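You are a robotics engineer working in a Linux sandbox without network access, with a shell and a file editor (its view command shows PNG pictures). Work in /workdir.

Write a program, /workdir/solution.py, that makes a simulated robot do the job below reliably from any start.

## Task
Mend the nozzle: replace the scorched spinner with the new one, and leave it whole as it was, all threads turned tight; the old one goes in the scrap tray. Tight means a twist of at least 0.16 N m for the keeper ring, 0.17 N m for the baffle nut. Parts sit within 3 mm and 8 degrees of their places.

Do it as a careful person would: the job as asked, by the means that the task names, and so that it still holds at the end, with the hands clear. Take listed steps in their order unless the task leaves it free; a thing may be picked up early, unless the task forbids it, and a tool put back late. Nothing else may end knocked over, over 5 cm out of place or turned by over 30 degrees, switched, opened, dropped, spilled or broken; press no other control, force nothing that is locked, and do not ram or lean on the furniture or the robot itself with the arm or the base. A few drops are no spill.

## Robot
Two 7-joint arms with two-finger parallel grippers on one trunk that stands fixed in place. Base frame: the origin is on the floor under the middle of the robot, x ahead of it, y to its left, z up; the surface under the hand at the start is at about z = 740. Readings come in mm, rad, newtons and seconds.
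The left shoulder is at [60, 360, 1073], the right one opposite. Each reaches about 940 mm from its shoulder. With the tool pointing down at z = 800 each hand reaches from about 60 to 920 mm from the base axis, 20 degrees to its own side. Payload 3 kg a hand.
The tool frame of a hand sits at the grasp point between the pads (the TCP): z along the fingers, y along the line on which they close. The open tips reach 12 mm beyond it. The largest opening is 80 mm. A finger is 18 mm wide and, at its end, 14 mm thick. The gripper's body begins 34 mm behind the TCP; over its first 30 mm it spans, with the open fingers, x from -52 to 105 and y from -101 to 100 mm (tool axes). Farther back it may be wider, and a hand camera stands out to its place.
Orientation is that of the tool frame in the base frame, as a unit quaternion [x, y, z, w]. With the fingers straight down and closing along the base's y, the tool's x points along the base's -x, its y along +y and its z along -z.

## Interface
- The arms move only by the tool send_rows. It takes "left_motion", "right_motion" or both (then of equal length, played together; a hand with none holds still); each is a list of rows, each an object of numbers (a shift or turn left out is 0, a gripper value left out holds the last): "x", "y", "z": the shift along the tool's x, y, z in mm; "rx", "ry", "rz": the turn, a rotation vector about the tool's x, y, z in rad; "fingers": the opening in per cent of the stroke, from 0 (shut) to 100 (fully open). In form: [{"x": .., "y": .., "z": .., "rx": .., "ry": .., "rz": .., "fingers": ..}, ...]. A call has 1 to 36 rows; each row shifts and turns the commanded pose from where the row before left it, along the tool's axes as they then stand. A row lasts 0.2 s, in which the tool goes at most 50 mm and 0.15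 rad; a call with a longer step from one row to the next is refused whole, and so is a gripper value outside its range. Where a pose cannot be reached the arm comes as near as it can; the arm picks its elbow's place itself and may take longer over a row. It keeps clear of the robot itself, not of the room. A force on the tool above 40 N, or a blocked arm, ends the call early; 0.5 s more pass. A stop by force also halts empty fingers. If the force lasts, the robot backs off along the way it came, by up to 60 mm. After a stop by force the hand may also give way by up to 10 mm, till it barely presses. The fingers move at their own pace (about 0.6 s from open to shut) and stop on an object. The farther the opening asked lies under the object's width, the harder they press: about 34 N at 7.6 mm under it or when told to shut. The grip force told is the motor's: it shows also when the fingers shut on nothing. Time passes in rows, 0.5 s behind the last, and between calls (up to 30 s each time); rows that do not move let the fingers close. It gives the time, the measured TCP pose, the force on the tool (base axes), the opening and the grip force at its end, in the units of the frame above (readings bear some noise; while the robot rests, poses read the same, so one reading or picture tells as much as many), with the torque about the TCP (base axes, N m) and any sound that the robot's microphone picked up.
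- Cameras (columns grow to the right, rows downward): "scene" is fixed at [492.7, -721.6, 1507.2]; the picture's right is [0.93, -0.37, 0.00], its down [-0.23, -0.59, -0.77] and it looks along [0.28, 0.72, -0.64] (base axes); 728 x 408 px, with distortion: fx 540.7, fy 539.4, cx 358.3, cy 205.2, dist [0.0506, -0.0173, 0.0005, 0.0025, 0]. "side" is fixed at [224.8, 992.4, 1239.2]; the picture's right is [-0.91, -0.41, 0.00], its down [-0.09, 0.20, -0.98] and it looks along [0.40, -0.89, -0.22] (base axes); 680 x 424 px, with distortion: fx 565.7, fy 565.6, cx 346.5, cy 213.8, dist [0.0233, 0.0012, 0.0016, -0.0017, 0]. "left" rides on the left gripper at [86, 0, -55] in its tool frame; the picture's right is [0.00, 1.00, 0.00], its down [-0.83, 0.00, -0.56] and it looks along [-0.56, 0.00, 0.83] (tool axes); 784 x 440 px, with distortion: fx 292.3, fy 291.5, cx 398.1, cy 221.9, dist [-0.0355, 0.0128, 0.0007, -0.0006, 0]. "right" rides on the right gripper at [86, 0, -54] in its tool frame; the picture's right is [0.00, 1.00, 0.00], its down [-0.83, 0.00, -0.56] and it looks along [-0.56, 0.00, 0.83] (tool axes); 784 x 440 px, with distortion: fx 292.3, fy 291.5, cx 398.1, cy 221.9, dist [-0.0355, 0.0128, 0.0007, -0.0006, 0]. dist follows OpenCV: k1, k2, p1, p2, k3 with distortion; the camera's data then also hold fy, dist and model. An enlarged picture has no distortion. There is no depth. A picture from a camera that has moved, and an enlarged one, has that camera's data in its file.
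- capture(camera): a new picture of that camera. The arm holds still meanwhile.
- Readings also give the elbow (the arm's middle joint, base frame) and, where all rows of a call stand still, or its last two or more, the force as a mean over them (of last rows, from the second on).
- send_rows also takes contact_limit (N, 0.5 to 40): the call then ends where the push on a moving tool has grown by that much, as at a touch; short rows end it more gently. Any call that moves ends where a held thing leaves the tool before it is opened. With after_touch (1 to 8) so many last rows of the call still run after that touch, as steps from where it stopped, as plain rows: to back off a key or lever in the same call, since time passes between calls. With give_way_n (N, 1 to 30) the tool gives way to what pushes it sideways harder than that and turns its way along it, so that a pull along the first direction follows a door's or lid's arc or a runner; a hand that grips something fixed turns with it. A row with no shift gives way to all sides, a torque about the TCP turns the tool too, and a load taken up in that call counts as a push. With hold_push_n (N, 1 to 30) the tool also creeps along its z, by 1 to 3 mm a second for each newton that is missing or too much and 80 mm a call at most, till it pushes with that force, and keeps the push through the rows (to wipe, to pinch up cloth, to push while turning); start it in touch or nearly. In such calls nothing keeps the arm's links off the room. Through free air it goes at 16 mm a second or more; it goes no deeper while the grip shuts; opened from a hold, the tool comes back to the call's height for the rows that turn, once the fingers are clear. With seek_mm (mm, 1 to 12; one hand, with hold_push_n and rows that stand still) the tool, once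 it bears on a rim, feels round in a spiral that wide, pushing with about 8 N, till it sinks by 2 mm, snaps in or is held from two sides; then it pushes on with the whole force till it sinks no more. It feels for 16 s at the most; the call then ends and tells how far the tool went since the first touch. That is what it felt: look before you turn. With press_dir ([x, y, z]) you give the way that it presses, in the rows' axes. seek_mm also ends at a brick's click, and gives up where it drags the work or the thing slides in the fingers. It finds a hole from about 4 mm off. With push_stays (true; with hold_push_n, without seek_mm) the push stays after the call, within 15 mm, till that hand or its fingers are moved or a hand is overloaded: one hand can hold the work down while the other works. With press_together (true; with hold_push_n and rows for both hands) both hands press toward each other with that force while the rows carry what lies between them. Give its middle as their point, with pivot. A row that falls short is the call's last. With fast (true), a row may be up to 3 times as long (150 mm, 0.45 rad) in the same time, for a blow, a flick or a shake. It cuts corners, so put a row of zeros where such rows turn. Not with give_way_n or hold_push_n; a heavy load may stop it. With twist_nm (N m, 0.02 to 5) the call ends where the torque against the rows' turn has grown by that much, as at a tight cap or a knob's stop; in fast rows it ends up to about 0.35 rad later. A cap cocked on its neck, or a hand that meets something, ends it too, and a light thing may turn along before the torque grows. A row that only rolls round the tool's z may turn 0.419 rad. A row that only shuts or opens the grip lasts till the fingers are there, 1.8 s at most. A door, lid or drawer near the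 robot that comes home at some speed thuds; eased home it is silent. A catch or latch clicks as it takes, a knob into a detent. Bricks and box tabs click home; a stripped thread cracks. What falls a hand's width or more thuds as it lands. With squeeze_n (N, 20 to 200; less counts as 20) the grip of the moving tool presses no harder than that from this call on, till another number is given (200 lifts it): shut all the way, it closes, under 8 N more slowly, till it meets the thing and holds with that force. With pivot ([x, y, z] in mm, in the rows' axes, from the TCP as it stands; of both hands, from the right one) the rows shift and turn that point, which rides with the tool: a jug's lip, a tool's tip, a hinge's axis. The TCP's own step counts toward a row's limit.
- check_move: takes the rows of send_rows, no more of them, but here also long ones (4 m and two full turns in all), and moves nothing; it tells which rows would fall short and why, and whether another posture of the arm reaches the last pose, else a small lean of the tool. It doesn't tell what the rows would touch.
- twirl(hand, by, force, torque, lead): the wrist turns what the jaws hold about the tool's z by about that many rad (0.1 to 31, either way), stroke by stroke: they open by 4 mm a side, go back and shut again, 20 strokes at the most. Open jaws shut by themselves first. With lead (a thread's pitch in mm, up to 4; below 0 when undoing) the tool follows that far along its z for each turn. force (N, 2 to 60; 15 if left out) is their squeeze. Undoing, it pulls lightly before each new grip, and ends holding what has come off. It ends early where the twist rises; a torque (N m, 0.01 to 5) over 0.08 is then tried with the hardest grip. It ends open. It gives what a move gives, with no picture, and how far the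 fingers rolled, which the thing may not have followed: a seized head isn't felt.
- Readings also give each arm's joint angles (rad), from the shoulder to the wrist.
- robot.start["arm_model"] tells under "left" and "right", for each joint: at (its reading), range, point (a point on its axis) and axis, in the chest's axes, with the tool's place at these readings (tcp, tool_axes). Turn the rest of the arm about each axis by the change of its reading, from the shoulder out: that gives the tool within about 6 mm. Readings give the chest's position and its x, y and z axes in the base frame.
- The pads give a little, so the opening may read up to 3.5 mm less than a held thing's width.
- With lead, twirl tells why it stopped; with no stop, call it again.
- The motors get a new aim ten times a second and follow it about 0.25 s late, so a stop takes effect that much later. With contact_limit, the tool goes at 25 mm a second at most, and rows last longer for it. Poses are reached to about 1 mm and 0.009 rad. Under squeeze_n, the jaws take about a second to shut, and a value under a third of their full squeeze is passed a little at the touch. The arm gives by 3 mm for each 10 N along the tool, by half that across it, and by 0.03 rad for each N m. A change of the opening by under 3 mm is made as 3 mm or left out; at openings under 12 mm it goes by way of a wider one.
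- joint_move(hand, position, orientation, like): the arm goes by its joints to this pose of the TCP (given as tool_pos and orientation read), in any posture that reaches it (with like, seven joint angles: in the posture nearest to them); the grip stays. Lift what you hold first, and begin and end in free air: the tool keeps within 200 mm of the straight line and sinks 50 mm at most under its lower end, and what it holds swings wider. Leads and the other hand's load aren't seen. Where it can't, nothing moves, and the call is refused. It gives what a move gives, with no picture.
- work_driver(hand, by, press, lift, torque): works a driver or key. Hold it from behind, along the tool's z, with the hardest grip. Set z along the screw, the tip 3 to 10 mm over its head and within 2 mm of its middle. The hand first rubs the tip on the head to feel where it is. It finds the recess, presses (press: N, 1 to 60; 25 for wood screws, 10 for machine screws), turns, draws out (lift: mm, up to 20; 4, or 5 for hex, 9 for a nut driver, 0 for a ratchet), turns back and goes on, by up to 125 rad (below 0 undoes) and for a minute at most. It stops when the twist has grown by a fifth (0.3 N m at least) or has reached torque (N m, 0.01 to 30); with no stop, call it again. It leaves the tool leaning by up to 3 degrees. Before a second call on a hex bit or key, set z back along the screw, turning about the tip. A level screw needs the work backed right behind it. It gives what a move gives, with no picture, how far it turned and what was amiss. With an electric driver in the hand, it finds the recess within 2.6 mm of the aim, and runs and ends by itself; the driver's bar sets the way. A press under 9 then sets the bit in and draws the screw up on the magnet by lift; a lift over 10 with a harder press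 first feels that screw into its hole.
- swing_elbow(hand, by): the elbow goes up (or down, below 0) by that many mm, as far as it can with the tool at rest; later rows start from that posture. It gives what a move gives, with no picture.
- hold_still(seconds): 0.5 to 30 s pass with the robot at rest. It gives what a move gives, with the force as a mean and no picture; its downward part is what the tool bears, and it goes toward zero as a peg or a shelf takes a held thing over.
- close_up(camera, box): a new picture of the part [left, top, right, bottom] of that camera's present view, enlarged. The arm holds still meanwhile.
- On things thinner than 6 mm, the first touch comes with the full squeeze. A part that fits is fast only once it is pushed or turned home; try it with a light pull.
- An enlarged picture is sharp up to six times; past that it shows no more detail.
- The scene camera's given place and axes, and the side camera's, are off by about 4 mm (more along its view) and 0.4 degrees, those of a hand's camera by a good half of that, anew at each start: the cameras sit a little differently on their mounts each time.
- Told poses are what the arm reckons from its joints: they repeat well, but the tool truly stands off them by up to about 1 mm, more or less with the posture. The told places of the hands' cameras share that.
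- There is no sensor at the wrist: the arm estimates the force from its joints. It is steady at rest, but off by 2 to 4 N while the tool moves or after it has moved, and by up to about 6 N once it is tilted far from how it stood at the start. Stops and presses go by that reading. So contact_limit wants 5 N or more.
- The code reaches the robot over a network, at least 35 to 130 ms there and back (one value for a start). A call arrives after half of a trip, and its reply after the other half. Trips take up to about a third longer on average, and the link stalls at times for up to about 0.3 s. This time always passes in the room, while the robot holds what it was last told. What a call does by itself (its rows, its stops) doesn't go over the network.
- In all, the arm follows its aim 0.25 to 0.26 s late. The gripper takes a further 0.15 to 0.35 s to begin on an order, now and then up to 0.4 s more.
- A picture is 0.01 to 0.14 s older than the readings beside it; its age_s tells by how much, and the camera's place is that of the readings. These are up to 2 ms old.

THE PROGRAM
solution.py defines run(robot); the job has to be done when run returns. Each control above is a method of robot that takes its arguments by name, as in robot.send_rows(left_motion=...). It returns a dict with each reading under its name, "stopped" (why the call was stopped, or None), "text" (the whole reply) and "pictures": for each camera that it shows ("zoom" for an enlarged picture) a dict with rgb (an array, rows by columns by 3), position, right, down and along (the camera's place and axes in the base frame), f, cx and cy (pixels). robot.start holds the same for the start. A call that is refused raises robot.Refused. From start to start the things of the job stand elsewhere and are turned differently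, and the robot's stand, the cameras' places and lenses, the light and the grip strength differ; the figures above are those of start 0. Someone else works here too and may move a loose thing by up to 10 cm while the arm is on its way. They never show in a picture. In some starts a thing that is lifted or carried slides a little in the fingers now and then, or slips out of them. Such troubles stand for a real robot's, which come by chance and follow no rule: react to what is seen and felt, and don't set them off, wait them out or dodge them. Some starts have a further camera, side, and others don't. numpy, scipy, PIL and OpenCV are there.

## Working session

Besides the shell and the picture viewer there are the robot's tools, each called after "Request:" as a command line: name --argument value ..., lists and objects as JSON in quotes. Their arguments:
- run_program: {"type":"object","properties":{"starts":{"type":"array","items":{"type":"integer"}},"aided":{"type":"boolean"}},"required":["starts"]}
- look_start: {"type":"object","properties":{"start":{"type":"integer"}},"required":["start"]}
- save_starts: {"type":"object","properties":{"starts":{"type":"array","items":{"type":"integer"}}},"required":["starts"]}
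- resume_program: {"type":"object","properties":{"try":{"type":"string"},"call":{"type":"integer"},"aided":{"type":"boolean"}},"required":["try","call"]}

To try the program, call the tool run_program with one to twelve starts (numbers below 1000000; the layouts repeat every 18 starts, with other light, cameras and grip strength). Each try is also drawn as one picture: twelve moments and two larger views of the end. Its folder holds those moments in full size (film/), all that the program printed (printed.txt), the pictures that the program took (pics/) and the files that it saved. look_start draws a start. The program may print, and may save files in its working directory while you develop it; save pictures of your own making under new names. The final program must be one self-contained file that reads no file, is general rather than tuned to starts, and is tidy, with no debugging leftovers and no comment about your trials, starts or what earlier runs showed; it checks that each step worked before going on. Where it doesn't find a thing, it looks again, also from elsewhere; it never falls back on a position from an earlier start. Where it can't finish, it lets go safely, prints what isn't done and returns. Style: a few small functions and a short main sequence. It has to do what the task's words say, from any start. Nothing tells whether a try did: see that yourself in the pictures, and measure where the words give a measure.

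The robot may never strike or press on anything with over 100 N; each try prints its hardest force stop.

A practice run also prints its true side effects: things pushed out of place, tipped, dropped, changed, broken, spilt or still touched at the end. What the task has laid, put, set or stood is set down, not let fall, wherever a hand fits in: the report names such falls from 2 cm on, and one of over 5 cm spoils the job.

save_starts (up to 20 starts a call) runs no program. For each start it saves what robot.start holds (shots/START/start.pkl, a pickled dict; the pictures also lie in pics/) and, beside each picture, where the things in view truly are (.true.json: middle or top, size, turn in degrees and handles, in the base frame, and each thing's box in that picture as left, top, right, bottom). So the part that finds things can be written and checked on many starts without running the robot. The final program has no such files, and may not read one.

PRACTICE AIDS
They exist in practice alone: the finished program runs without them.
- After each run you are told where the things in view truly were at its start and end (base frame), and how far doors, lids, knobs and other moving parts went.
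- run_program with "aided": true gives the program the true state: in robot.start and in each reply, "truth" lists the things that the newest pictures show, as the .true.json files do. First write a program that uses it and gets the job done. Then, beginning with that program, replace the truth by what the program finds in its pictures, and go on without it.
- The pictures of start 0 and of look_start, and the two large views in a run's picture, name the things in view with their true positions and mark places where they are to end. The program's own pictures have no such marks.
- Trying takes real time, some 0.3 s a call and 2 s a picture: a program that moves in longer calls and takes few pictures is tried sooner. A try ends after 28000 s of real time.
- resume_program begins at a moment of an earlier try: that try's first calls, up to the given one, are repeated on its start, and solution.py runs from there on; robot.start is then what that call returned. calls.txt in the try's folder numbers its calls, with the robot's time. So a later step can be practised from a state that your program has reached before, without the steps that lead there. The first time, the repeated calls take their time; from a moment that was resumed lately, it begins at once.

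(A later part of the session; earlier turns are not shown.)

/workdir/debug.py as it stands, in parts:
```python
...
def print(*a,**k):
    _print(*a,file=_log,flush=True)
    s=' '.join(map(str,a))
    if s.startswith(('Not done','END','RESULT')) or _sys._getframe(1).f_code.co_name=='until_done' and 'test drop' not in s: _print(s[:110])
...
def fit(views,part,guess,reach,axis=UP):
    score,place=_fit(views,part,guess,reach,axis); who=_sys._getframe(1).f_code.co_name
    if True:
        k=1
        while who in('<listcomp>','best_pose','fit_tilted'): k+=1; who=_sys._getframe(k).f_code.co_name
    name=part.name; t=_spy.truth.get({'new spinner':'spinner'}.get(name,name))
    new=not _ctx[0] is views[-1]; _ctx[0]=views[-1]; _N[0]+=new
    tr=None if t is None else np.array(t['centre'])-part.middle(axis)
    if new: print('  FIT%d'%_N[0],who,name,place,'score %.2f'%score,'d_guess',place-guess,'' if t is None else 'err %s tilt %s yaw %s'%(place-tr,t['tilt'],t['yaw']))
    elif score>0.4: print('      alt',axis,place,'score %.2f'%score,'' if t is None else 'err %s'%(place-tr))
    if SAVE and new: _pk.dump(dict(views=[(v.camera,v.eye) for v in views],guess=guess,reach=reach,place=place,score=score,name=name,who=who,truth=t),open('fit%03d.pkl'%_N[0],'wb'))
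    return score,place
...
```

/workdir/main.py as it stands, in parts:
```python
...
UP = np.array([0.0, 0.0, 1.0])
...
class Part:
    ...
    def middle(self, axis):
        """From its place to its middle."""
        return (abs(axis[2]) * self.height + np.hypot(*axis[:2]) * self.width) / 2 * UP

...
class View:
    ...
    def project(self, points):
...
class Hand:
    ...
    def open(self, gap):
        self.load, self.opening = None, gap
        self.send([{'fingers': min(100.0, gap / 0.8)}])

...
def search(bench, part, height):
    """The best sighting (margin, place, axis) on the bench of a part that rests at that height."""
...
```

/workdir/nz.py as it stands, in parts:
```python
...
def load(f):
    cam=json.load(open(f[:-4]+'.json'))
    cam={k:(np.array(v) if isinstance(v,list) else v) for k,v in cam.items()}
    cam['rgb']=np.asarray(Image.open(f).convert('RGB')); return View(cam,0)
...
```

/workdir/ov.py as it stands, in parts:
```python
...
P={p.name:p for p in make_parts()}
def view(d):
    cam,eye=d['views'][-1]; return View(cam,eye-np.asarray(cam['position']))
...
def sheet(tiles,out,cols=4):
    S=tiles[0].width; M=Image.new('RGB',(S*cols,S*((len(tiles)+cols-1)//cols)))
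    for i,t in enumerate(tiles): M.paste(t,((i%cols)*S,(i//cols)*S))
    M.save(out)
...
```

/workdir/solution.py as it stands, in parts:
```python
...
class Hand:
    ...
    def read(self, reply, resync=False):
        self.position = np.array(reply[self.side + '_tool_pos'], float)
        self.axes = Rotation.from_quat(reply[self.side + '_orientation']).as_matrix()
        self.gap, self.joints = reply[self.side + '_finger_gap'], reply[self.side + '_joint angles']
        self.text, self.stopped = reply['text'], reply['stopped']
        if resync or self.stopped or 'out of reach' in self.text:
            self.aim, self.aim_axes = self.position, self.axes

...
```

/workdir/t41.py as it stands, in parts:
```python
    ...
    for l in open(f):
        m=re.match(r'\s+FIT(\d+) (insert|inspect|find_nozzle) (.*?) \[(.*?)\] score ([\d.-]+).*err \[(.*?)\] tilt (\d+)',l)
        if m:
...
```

View /workdir/ov.png

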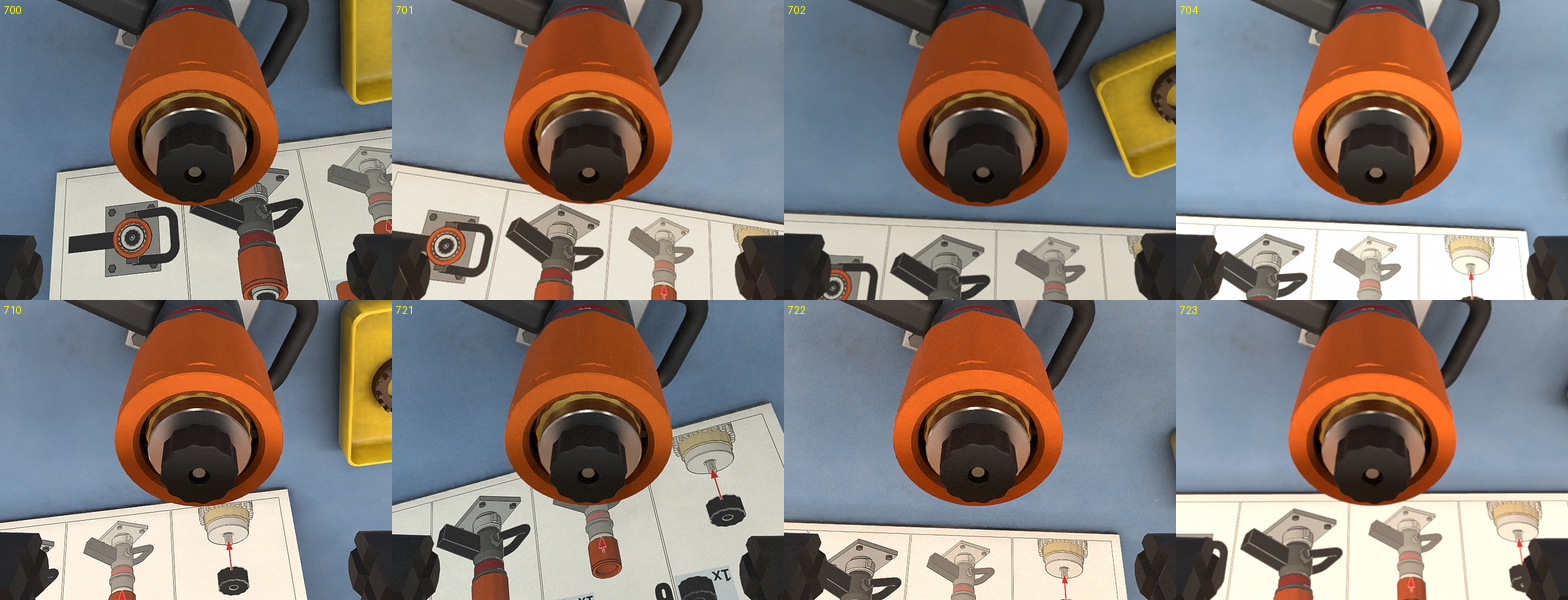

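View /workdir/runs/072_start721/film.png

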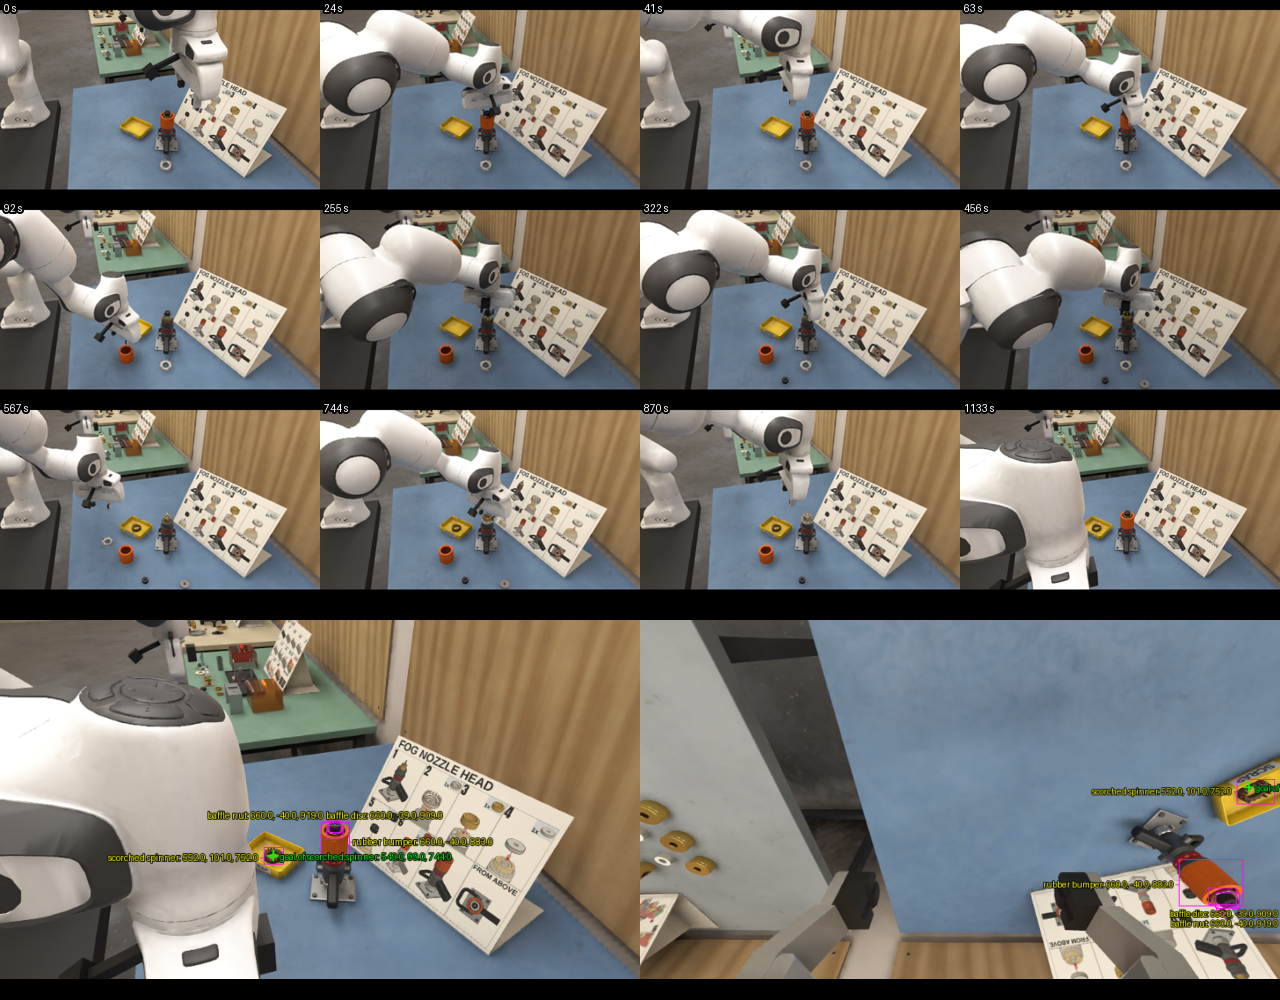

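```bash
cd /workdir && grep -H "baffle disc.*tilt 1[0-9][0-9]" runs/*/log.txt | cut -c1-190 | head -30; echo; grep -H "baffle disc.*tilt [3-9][0-9] " runs/*/log.txt | cut -c1-190 | head -10; echo; grep -H "baffle disc: it slipped" runs/*/printed.txt | cut -c1-100
```

```text
runs/028_start5/log.txt:  FIT8 search baffle disc [ 551.6 -143.   740. ] score 0.89 d_guess [-0.4  1.   0. ] err [-0.4 -1.   0. ] tilt 180 yaw -161.0
runs/028_start5/log.txt:  FIT9 inspect baffle disc [ 551.85 -142.4   740.  ] score 0.85 d_guess [0.25 0.6  0.  ] err [-0.15 -0.4   0.  ] tilt 180 yaw -161.0
runs/029_start15/log.txt:  FIT32 search baffle disc [ 456.  -308.6  740.3] score 0.95 d_guess [0.  1.4 0. ] err [1.  2.4 0.3] tilt 180 yaw -78.0
runs/029_start15/log.txt:  FIT33 search baffle disc [ 887.6 -144.2  740.3] score 0.30 d_guess [7.6 1.8 0. ] err [432.6 166.8   0.3] tilt 180 yaw -78.0
runs/029_start15/log.txt:  FIT34 search baffle disc [ 456.  -308.6  740.3] score 0.93 d_guess [0.  1.4 0. ] err [1.  2.4 0.3] tilt 180 yaw -78.0
runs/029_start15/log.txt:  FIT35 inspect baffle disc [ 455.85 -310.35  740.3 ] score 0.90 d_guess [-0.15 -1.75  0.  ] err [0.85 0.65 0.3 ] tilt 180 yaw -78.0
runs/029_start15/log.txt:  FIT61 inspect baffle disc [ 455.85 -310.6   740.3 ] score 0.92 d_guess [ 0.   -0.25  0.  ] err [0.85 0.4  0.3 ] tilt 180 yaw -78.0
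runs/029_start15/log.txt:  FIT62 insert baffle disc [ 659.19 -190.1   944.8 ] score 0.83 d_guess [-1.  -0.4  0.2] err [ 0.19 -0.1  -0.2 ] tilt 180 yaw -87.0
runs/029_start15/log.txt:  FIT63 inspect baffle disc [ 660.2  -189.55  905.3 ] score 0.83 d_guess [ 0.   -0.15 -6.6 ] err [0.2  0.45 0.3 ] tilt 180 yaw -87.0
runs/029_start16/log.txt:  FIT31 search baffle disc [916.6   -7.25 740.  ] score 0.31 d_guess [0.6  0.75 0.  ] err [212.6   15.75   0.  ] tilt 180 yaw 140.0
runs/029_start16/log.txt:  FIT32 search baffle disc [686.6 149.  740. ] score 0.18 d_guess [-5.4 -1.   0. ] err [-17.4 172.    0. ] tilt 180 yaw 140.0
runs/029_start16/log.txt:  FIT33 search baffle disc [727.   173.85 740.  ] score 0.10 d_guess [ 1.   13.85  0.  ] err [ 23.   196.85   0.  ] tilt 180 yaw 140.0
runs/029_start16/log.txt:  FIT34 search baffle disc [765.55 158.   740.  ] score 0.19 d_guess [ 3.55 -6.    0.  ] err [ 61.55 181.     0.  ] tilt 180 yaw 140.0
runs/029_start16/log.txt:  FIT35 search baffle disc [704.7  -24.75 740.  ] score 0.83 d_guess [ 0.7  -0.75  0.  ] err [ 0.7  -1.75  0.  ] tilt 180 yaw 140.0
runs/029_start16/log.txt:  FIT36 search baffle disc [924.85 167.4  740.  ] score 0.33 d_guess [8.85 1.4  0.  ] err [220.85 190.4    0.  ] tilt 180 yaw 140.0
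runs/029_start16/log.txt:  FIT37 search baffle disc [852.75 155.15 740.  ] score 0.32 d_guess [ 0.75 -0.85  0.  ] err [148.75 178.15   0.  ] tilt 180 yaw 140.0
runs/029_start16/log.txt:  FIT38 search baffle disc [712.6  131.25 740.  ] score 0.16 d_guess [  2.6  -12.75   0.  ] err [  8.6  154.25   0.  ] tilt 180 yaw 140.0
runs/029_start16/log.txt:  FIT39 search baffle disc [704.85 -24.75 740.  ] score 0.83 d_guess [0.85 1.25 0.  ] err [ 0.85 -1.75  0.  ] tilt 180 yaw 140.0
runs/029_start16/log.txt:  FIT40 search baffle disc [759.6  145.15 740.  ] score 0.19 d_guess [13.6  -6.85  0.  ] err [ 55.6  168.15   0.  ] tilt 180 yaw 140.0
runs/029_start16/log.txt:  FIT41 inspect baffle disc [704.85 -24.6  740.  ] score 0.92 d_guess [0.   0.15 0.  ] err [ 0.85 -1.6   0.  ] tilt 180 yaw 140.0
runs/029_start8/log.txt:  FIT27 search baffle disc [819.85  13.6  739.8 ] score 0.80 d_guess [1.85 1.6  0.  ] err [-0.15 -0.4  -0.2 ] tilt 180 yaw 175.0
runs/029_start8/log.txt:  FIT28 search baffle disc [614.15  -2.4  739.8 ] score 0.34 d_guess [2.15 1.6  0.  ] err [-205.85  -16.4    -0.2 ] tilt 180 yaw 175.0
runs/029_start8/log.txt:  FIT29 search baffle disc [819.75  13.75 739.8 ] score 0.81 d_guess [-2.25 -0.25  0.  ] err [-0.25 -0.25 -0.2 ] tilt 180 yaw 175.0
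runs/029_start8/log.txt:  FIT30 inspect baffle disc [822.    13.35 739.8 ] score 0.87 d_guess [ 2.25 -0.4   0.  ] err [ 2.   -0.65 -0.2 ] tilt 180 yaw 175.0
runs/029_start8/log.txt:  FIT53 inspect baffle disc [821.85  13.35 739.8 ] score 0.87 d_guess [-0.15  0.    0.  ] err [ 1.85 -0.65 -0.2 ] tilt 180 yaw 175.0
runs/029_start8/log.txt:  FIT54 inspect baffle disc [821.6   14.75 739.8 ] score 0.81 d_guess [-0.25  1.4   0.  ] err [ 1.6   0.75 -0.2 ] tilt 180 yaw 175.0
runs/029_start8/log.txt:  FIT55 inspect baffle disc [822.   13.5 739.8] score 0.86 d_guess [ 0.4  -1.25  0.  ] err [ 2.  -0.5 -0.2] tilt 180 yaw 175.0
runs/029_start8/log.txt:  FIT56 inspect baffle disc [821.85  15.1  739.8 ] score 0.85 d_guess [-0.15  1.6   0.  ] err [ 1.85  1.1  -0.2 ] tilt 180 yaw 175.0
runs/029_start8/log.txt:  FIT57 inspect baffle disc [821.6   13.55 739.8 ] score 0.81 d_guess [-0.25 -1.55  0.  ] err [ 1.6  -0.45 -0.2 ] tilt 180 yaw 175.0
runs/029_start8/log.txt:  FIT58 inspect baffle disc [821.75  14.95 739.8 ] score 0.82 d_guess [0.15 1.4  0.  ] err [ 1.75  0.95 -0.2 ] tilt 180 yaw 175.0

runs/029_start2/log.txt:  FIT23 search baffle disc [942.75 -46.75 740.  ] score 0.35 d_guess [ 0.75 -0.75  0.  ] err [410.75 259.25 -14.  ] tilt 90 yaw 65.0
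runs/029_start2/log.txt:  FIT24 search baffle disc [ 612.7  -153.95  740.  ] score 0.28 d_guess [0.7  0.05 0.  ] err [ 80.7  152.05 -14.  ] tilt 90 yaw 65.0
runs/029_start2/log.txt:  FIT25 search baffle disc [835.7  143.35 740.  ] score 0.18 d_guess [3.7  5.35 0.  ] err [303.7  449.35 -14.  ] tilt 90 yaw 65.0
runs/029_start2/log.txt:  FIT26 search baffle disc [849.   97.6 740. ] score 0.14 d_guess [11.  11.6  0. ] err [317.  403.6 -14. ] tilt 90 yaw 65.0
runs/029_start2/log.txt:  FIT27 search baffle disc [956.65 185.6  740.  ] score 0.14 d_guess [ 6.65 -6.4   0.  ] err [424.65 491.6  -14.  ] tilt 90 yaw 65.0
runs/029_start2/log.txt:  FIT28 search baffle disc [ 792.15 -282.8   740.  ] score 0.29 d_guess [-1.85 -4.8   0.  ] err [260.15  23.2  -14.  ] tilt 90 yaw 65.0
runs/029_start2/log.txt:  FIT29 search baffle disc [946.   -63.15 740.  ] score 0.38 d_guess [ 0.   -1.15  0.  ] err [414.   242.85 -14.  ] tilt 90 yaw 65.0
runs/029_start2/log.txt:  FIT30 search baffle disc [ 688.  -178.6  740. ] score 0.32 d_guess [2.  1.4 0. ] err [156.  127.4 -14. ] tilt 90 yaw 65.0
runs/029_start2/log.txt:  FIT31 search baffle disc [ 611.95 -151.15  740.  ] score 0.30 d_guess [-0.05  4.85  0.  ] err [ 79.95 154.85 -14.  ] tilt 90 yaw 65.0
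runs/029_start2/log.txt:  FIT32 search baffle disc [ 614.3  -153.75  740.  ] score 0.34 d_guess [4.3  0.25 0.  ] err [ 82.3  152.25 -14.  ] tilt 90 yaw 65.0

runs/027_start107/printed.txt:baffle disc: it slipped out of the fingers
runs/027_start108/printed.txt:baffle disc: it slipped out of the fingers
runs/028_start5/printed.txt:baffle disc: it slipped out of the fingers
runs/035_start201/printed.txt:take off the baffle disc: it slipped out of the fingers
runs/039_start212/printed.txt:take off the baffle disc: it slipped out of the fingers
runs/041_start306/printed.txt:take off the baffle disc: it slipped out of the fingers
runs/041_start306/printed.txt:put on the baffle disc: it slipped out of the fingers
runs/051_start407/printed.txt:put on the baffle disc: it slipped out of the fingers
runs/064_start603/printed.txt:put on the baffle disc: it slipped out of the fingers
runs/068_start639/printed.txt:put on the baffle disc: it slipped out of the fingers
runs/070_start702/printed.txt:put on the baffle disc: it slipped out of the fingers
runs/072_start723/printed.txt:take off the baffle disc: it slipped out of the fingers
runs/072_start723/printed.txt:put on the baffle disc: it slipped out of the fingers
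```

```bash
cd /workdir && cat > dsk.py <<'EOF'
from ov import *
part=P['baffle disc']
def crop(v,pl,label,S=380):
    c=v.project(pl+part.middle(UP)); R=int((part.width*.65)*v.camera['f']/np.linalg.norm(pl-v.eye)); c=c.astype(int)
    im=Image.fromarray(v.camera['rgb']).crop((c[0]-R,c[1]-R,c[0]+R,c[1]+R)).resize((S,S),Image.LANCZOS); ImageDraw.Draw(im).text((3,3),label,fill=(255,255,0)); return im
T=[]
import re
for log in sorted(glob.glob('runs/*/log.txt')):
    L=[l for l in open(log) if re.search(r'FIT\d+ (inspect|insert|slide) baffle disc',l) and 'tilt' in l]
    fl=[l for l in L if 'tilt 180' in l or 'tilt 179' in l]; up=[l for l in L if 'tilt 0 ' in l]
    if not fl: continue
    print(log,len(fl),len(up))
    row=[]
    for l in (up[:1]+fl[-1:]+up[1:2]+fl[:1]):
        n=int(re.search(r'FIT(\d+)',l)[1]); f=log.replace('log.txt','fit%03d.pkl'%n)
        try: d=pickle.load(open(f,'rb'))
        except Exception as e: print('no',f); continue
        row.append(crop(view(d),d['place'],'%s %s z%.0f tilt %s'%(log[5:-8],d['who'],d['place'][2],d['truth']['tilt'])))
    T+=row+[Image.new('RGB',(380,380))]*(4-len(row)) if row else []
print(len(T))
sheet(T[:12],'ov.png')
EOF
python dsk.py
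```

```text
runs/028_start5/log.txt 1 2
no runs/028_start5/fit006.pkl
no runs/028_start5/fit009.pkl
no runs/028_start5/fit007.pkl
no runs/028_start5/fit009.pkl
runs/029_start15/log.txt 4 1
runs/029_start16/log.txt 1 1
runs/029_start8/log.txt 7 1
runs/030_start10/log.txt 4 3
runs/030_start15/log.txt 5 1
20
```

View /workdir/ov.png

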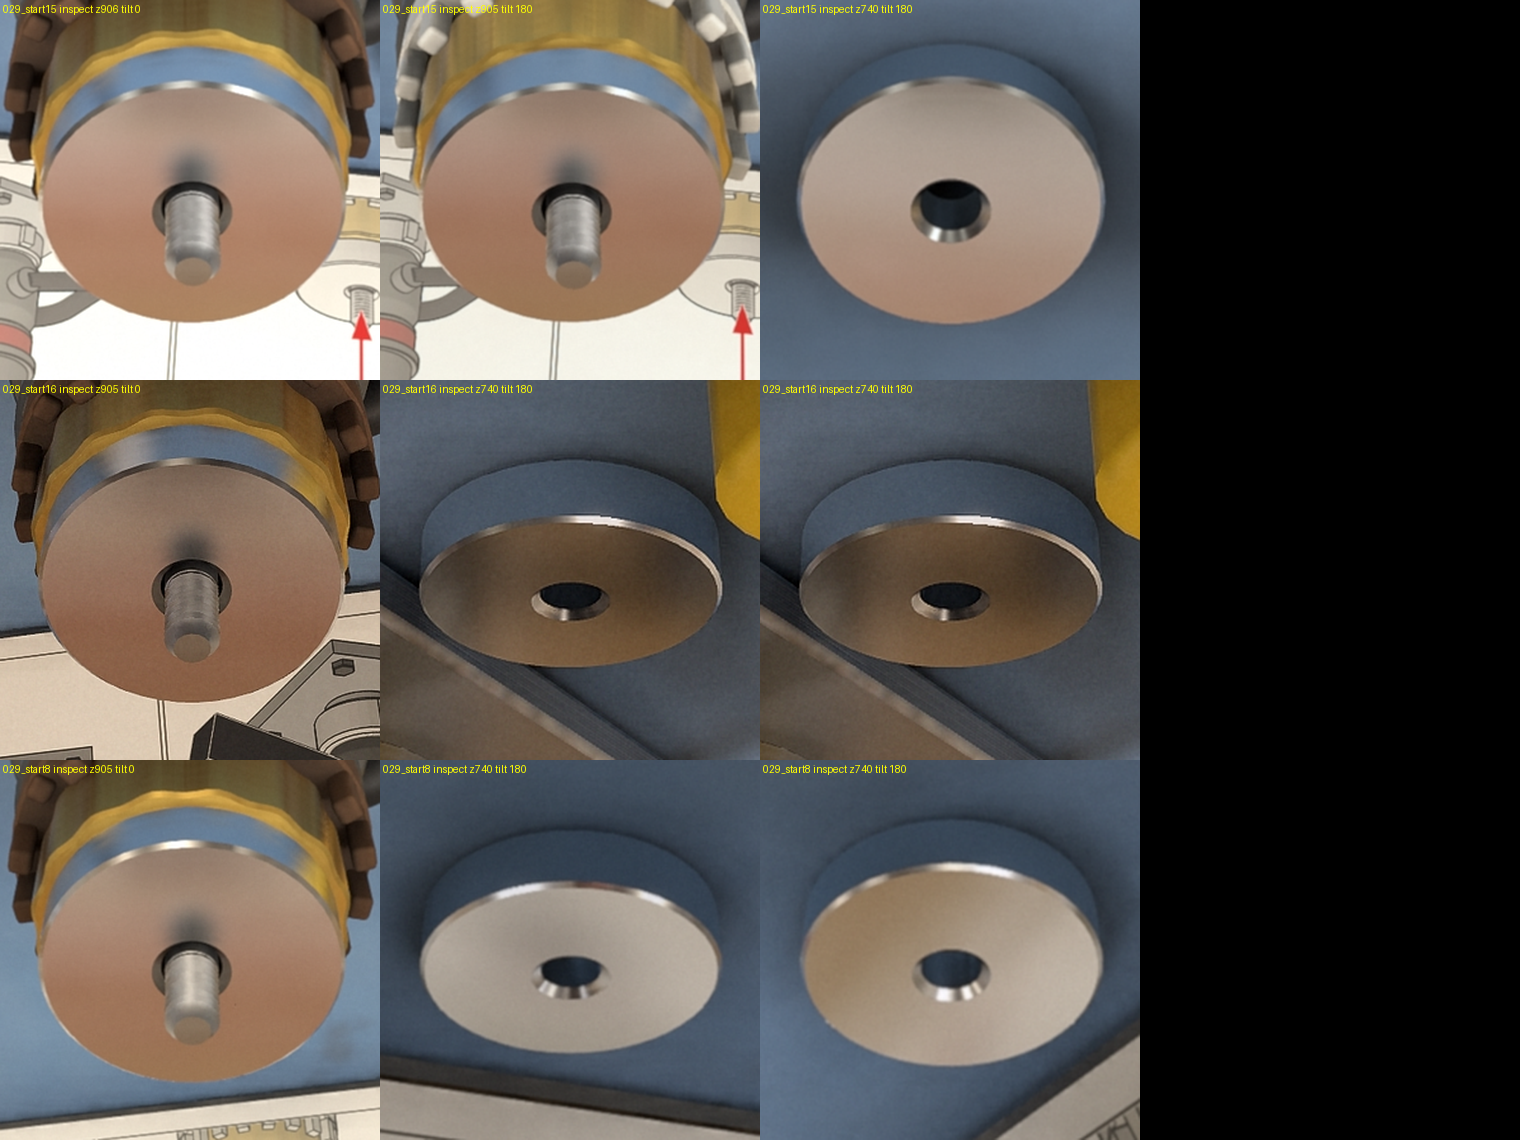

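```bash
cd /workdir && cmp solution.py runs/072_start723/solution.py && cmp solution.py runs/070_start700/solution.py && echo "same file as tested"; python -c "import ast;ast.parse(open('solution.py').read());print('parses')"; grep -nE "truth|pickle|[^._a-z]open\(|print\(|TODO|debug" solution.py; cat runs/070_*/printed.txt runs/072_*/printed.txt | sort | uniq -c
```

```text
same file as tested
parses
398:    def open(self, gap):
1064:            print(f'{words}: {mishap}')
1081:        print('Not done:', words)
      2 put on the baffle disc: it slipped out of the fingers
      3 put on the baffle nut: it slipped out of the fingers
      1 put on the baffle nut: the fingers closed to 0.0 mm, not on the part
      1 put on the new spinner: it slipped out of the fingers
      1 put on the rubber bumper: it slipped out of the fingers
      1 scrap the scorched spinner: it slipped out of the fingers
      1 take off the baffle disc: it slipped out of the fingers
      1 take off the baffle nut: it slipped out of the fingers
      1 take off the rubber bumper: it slipped out of the fingers
```

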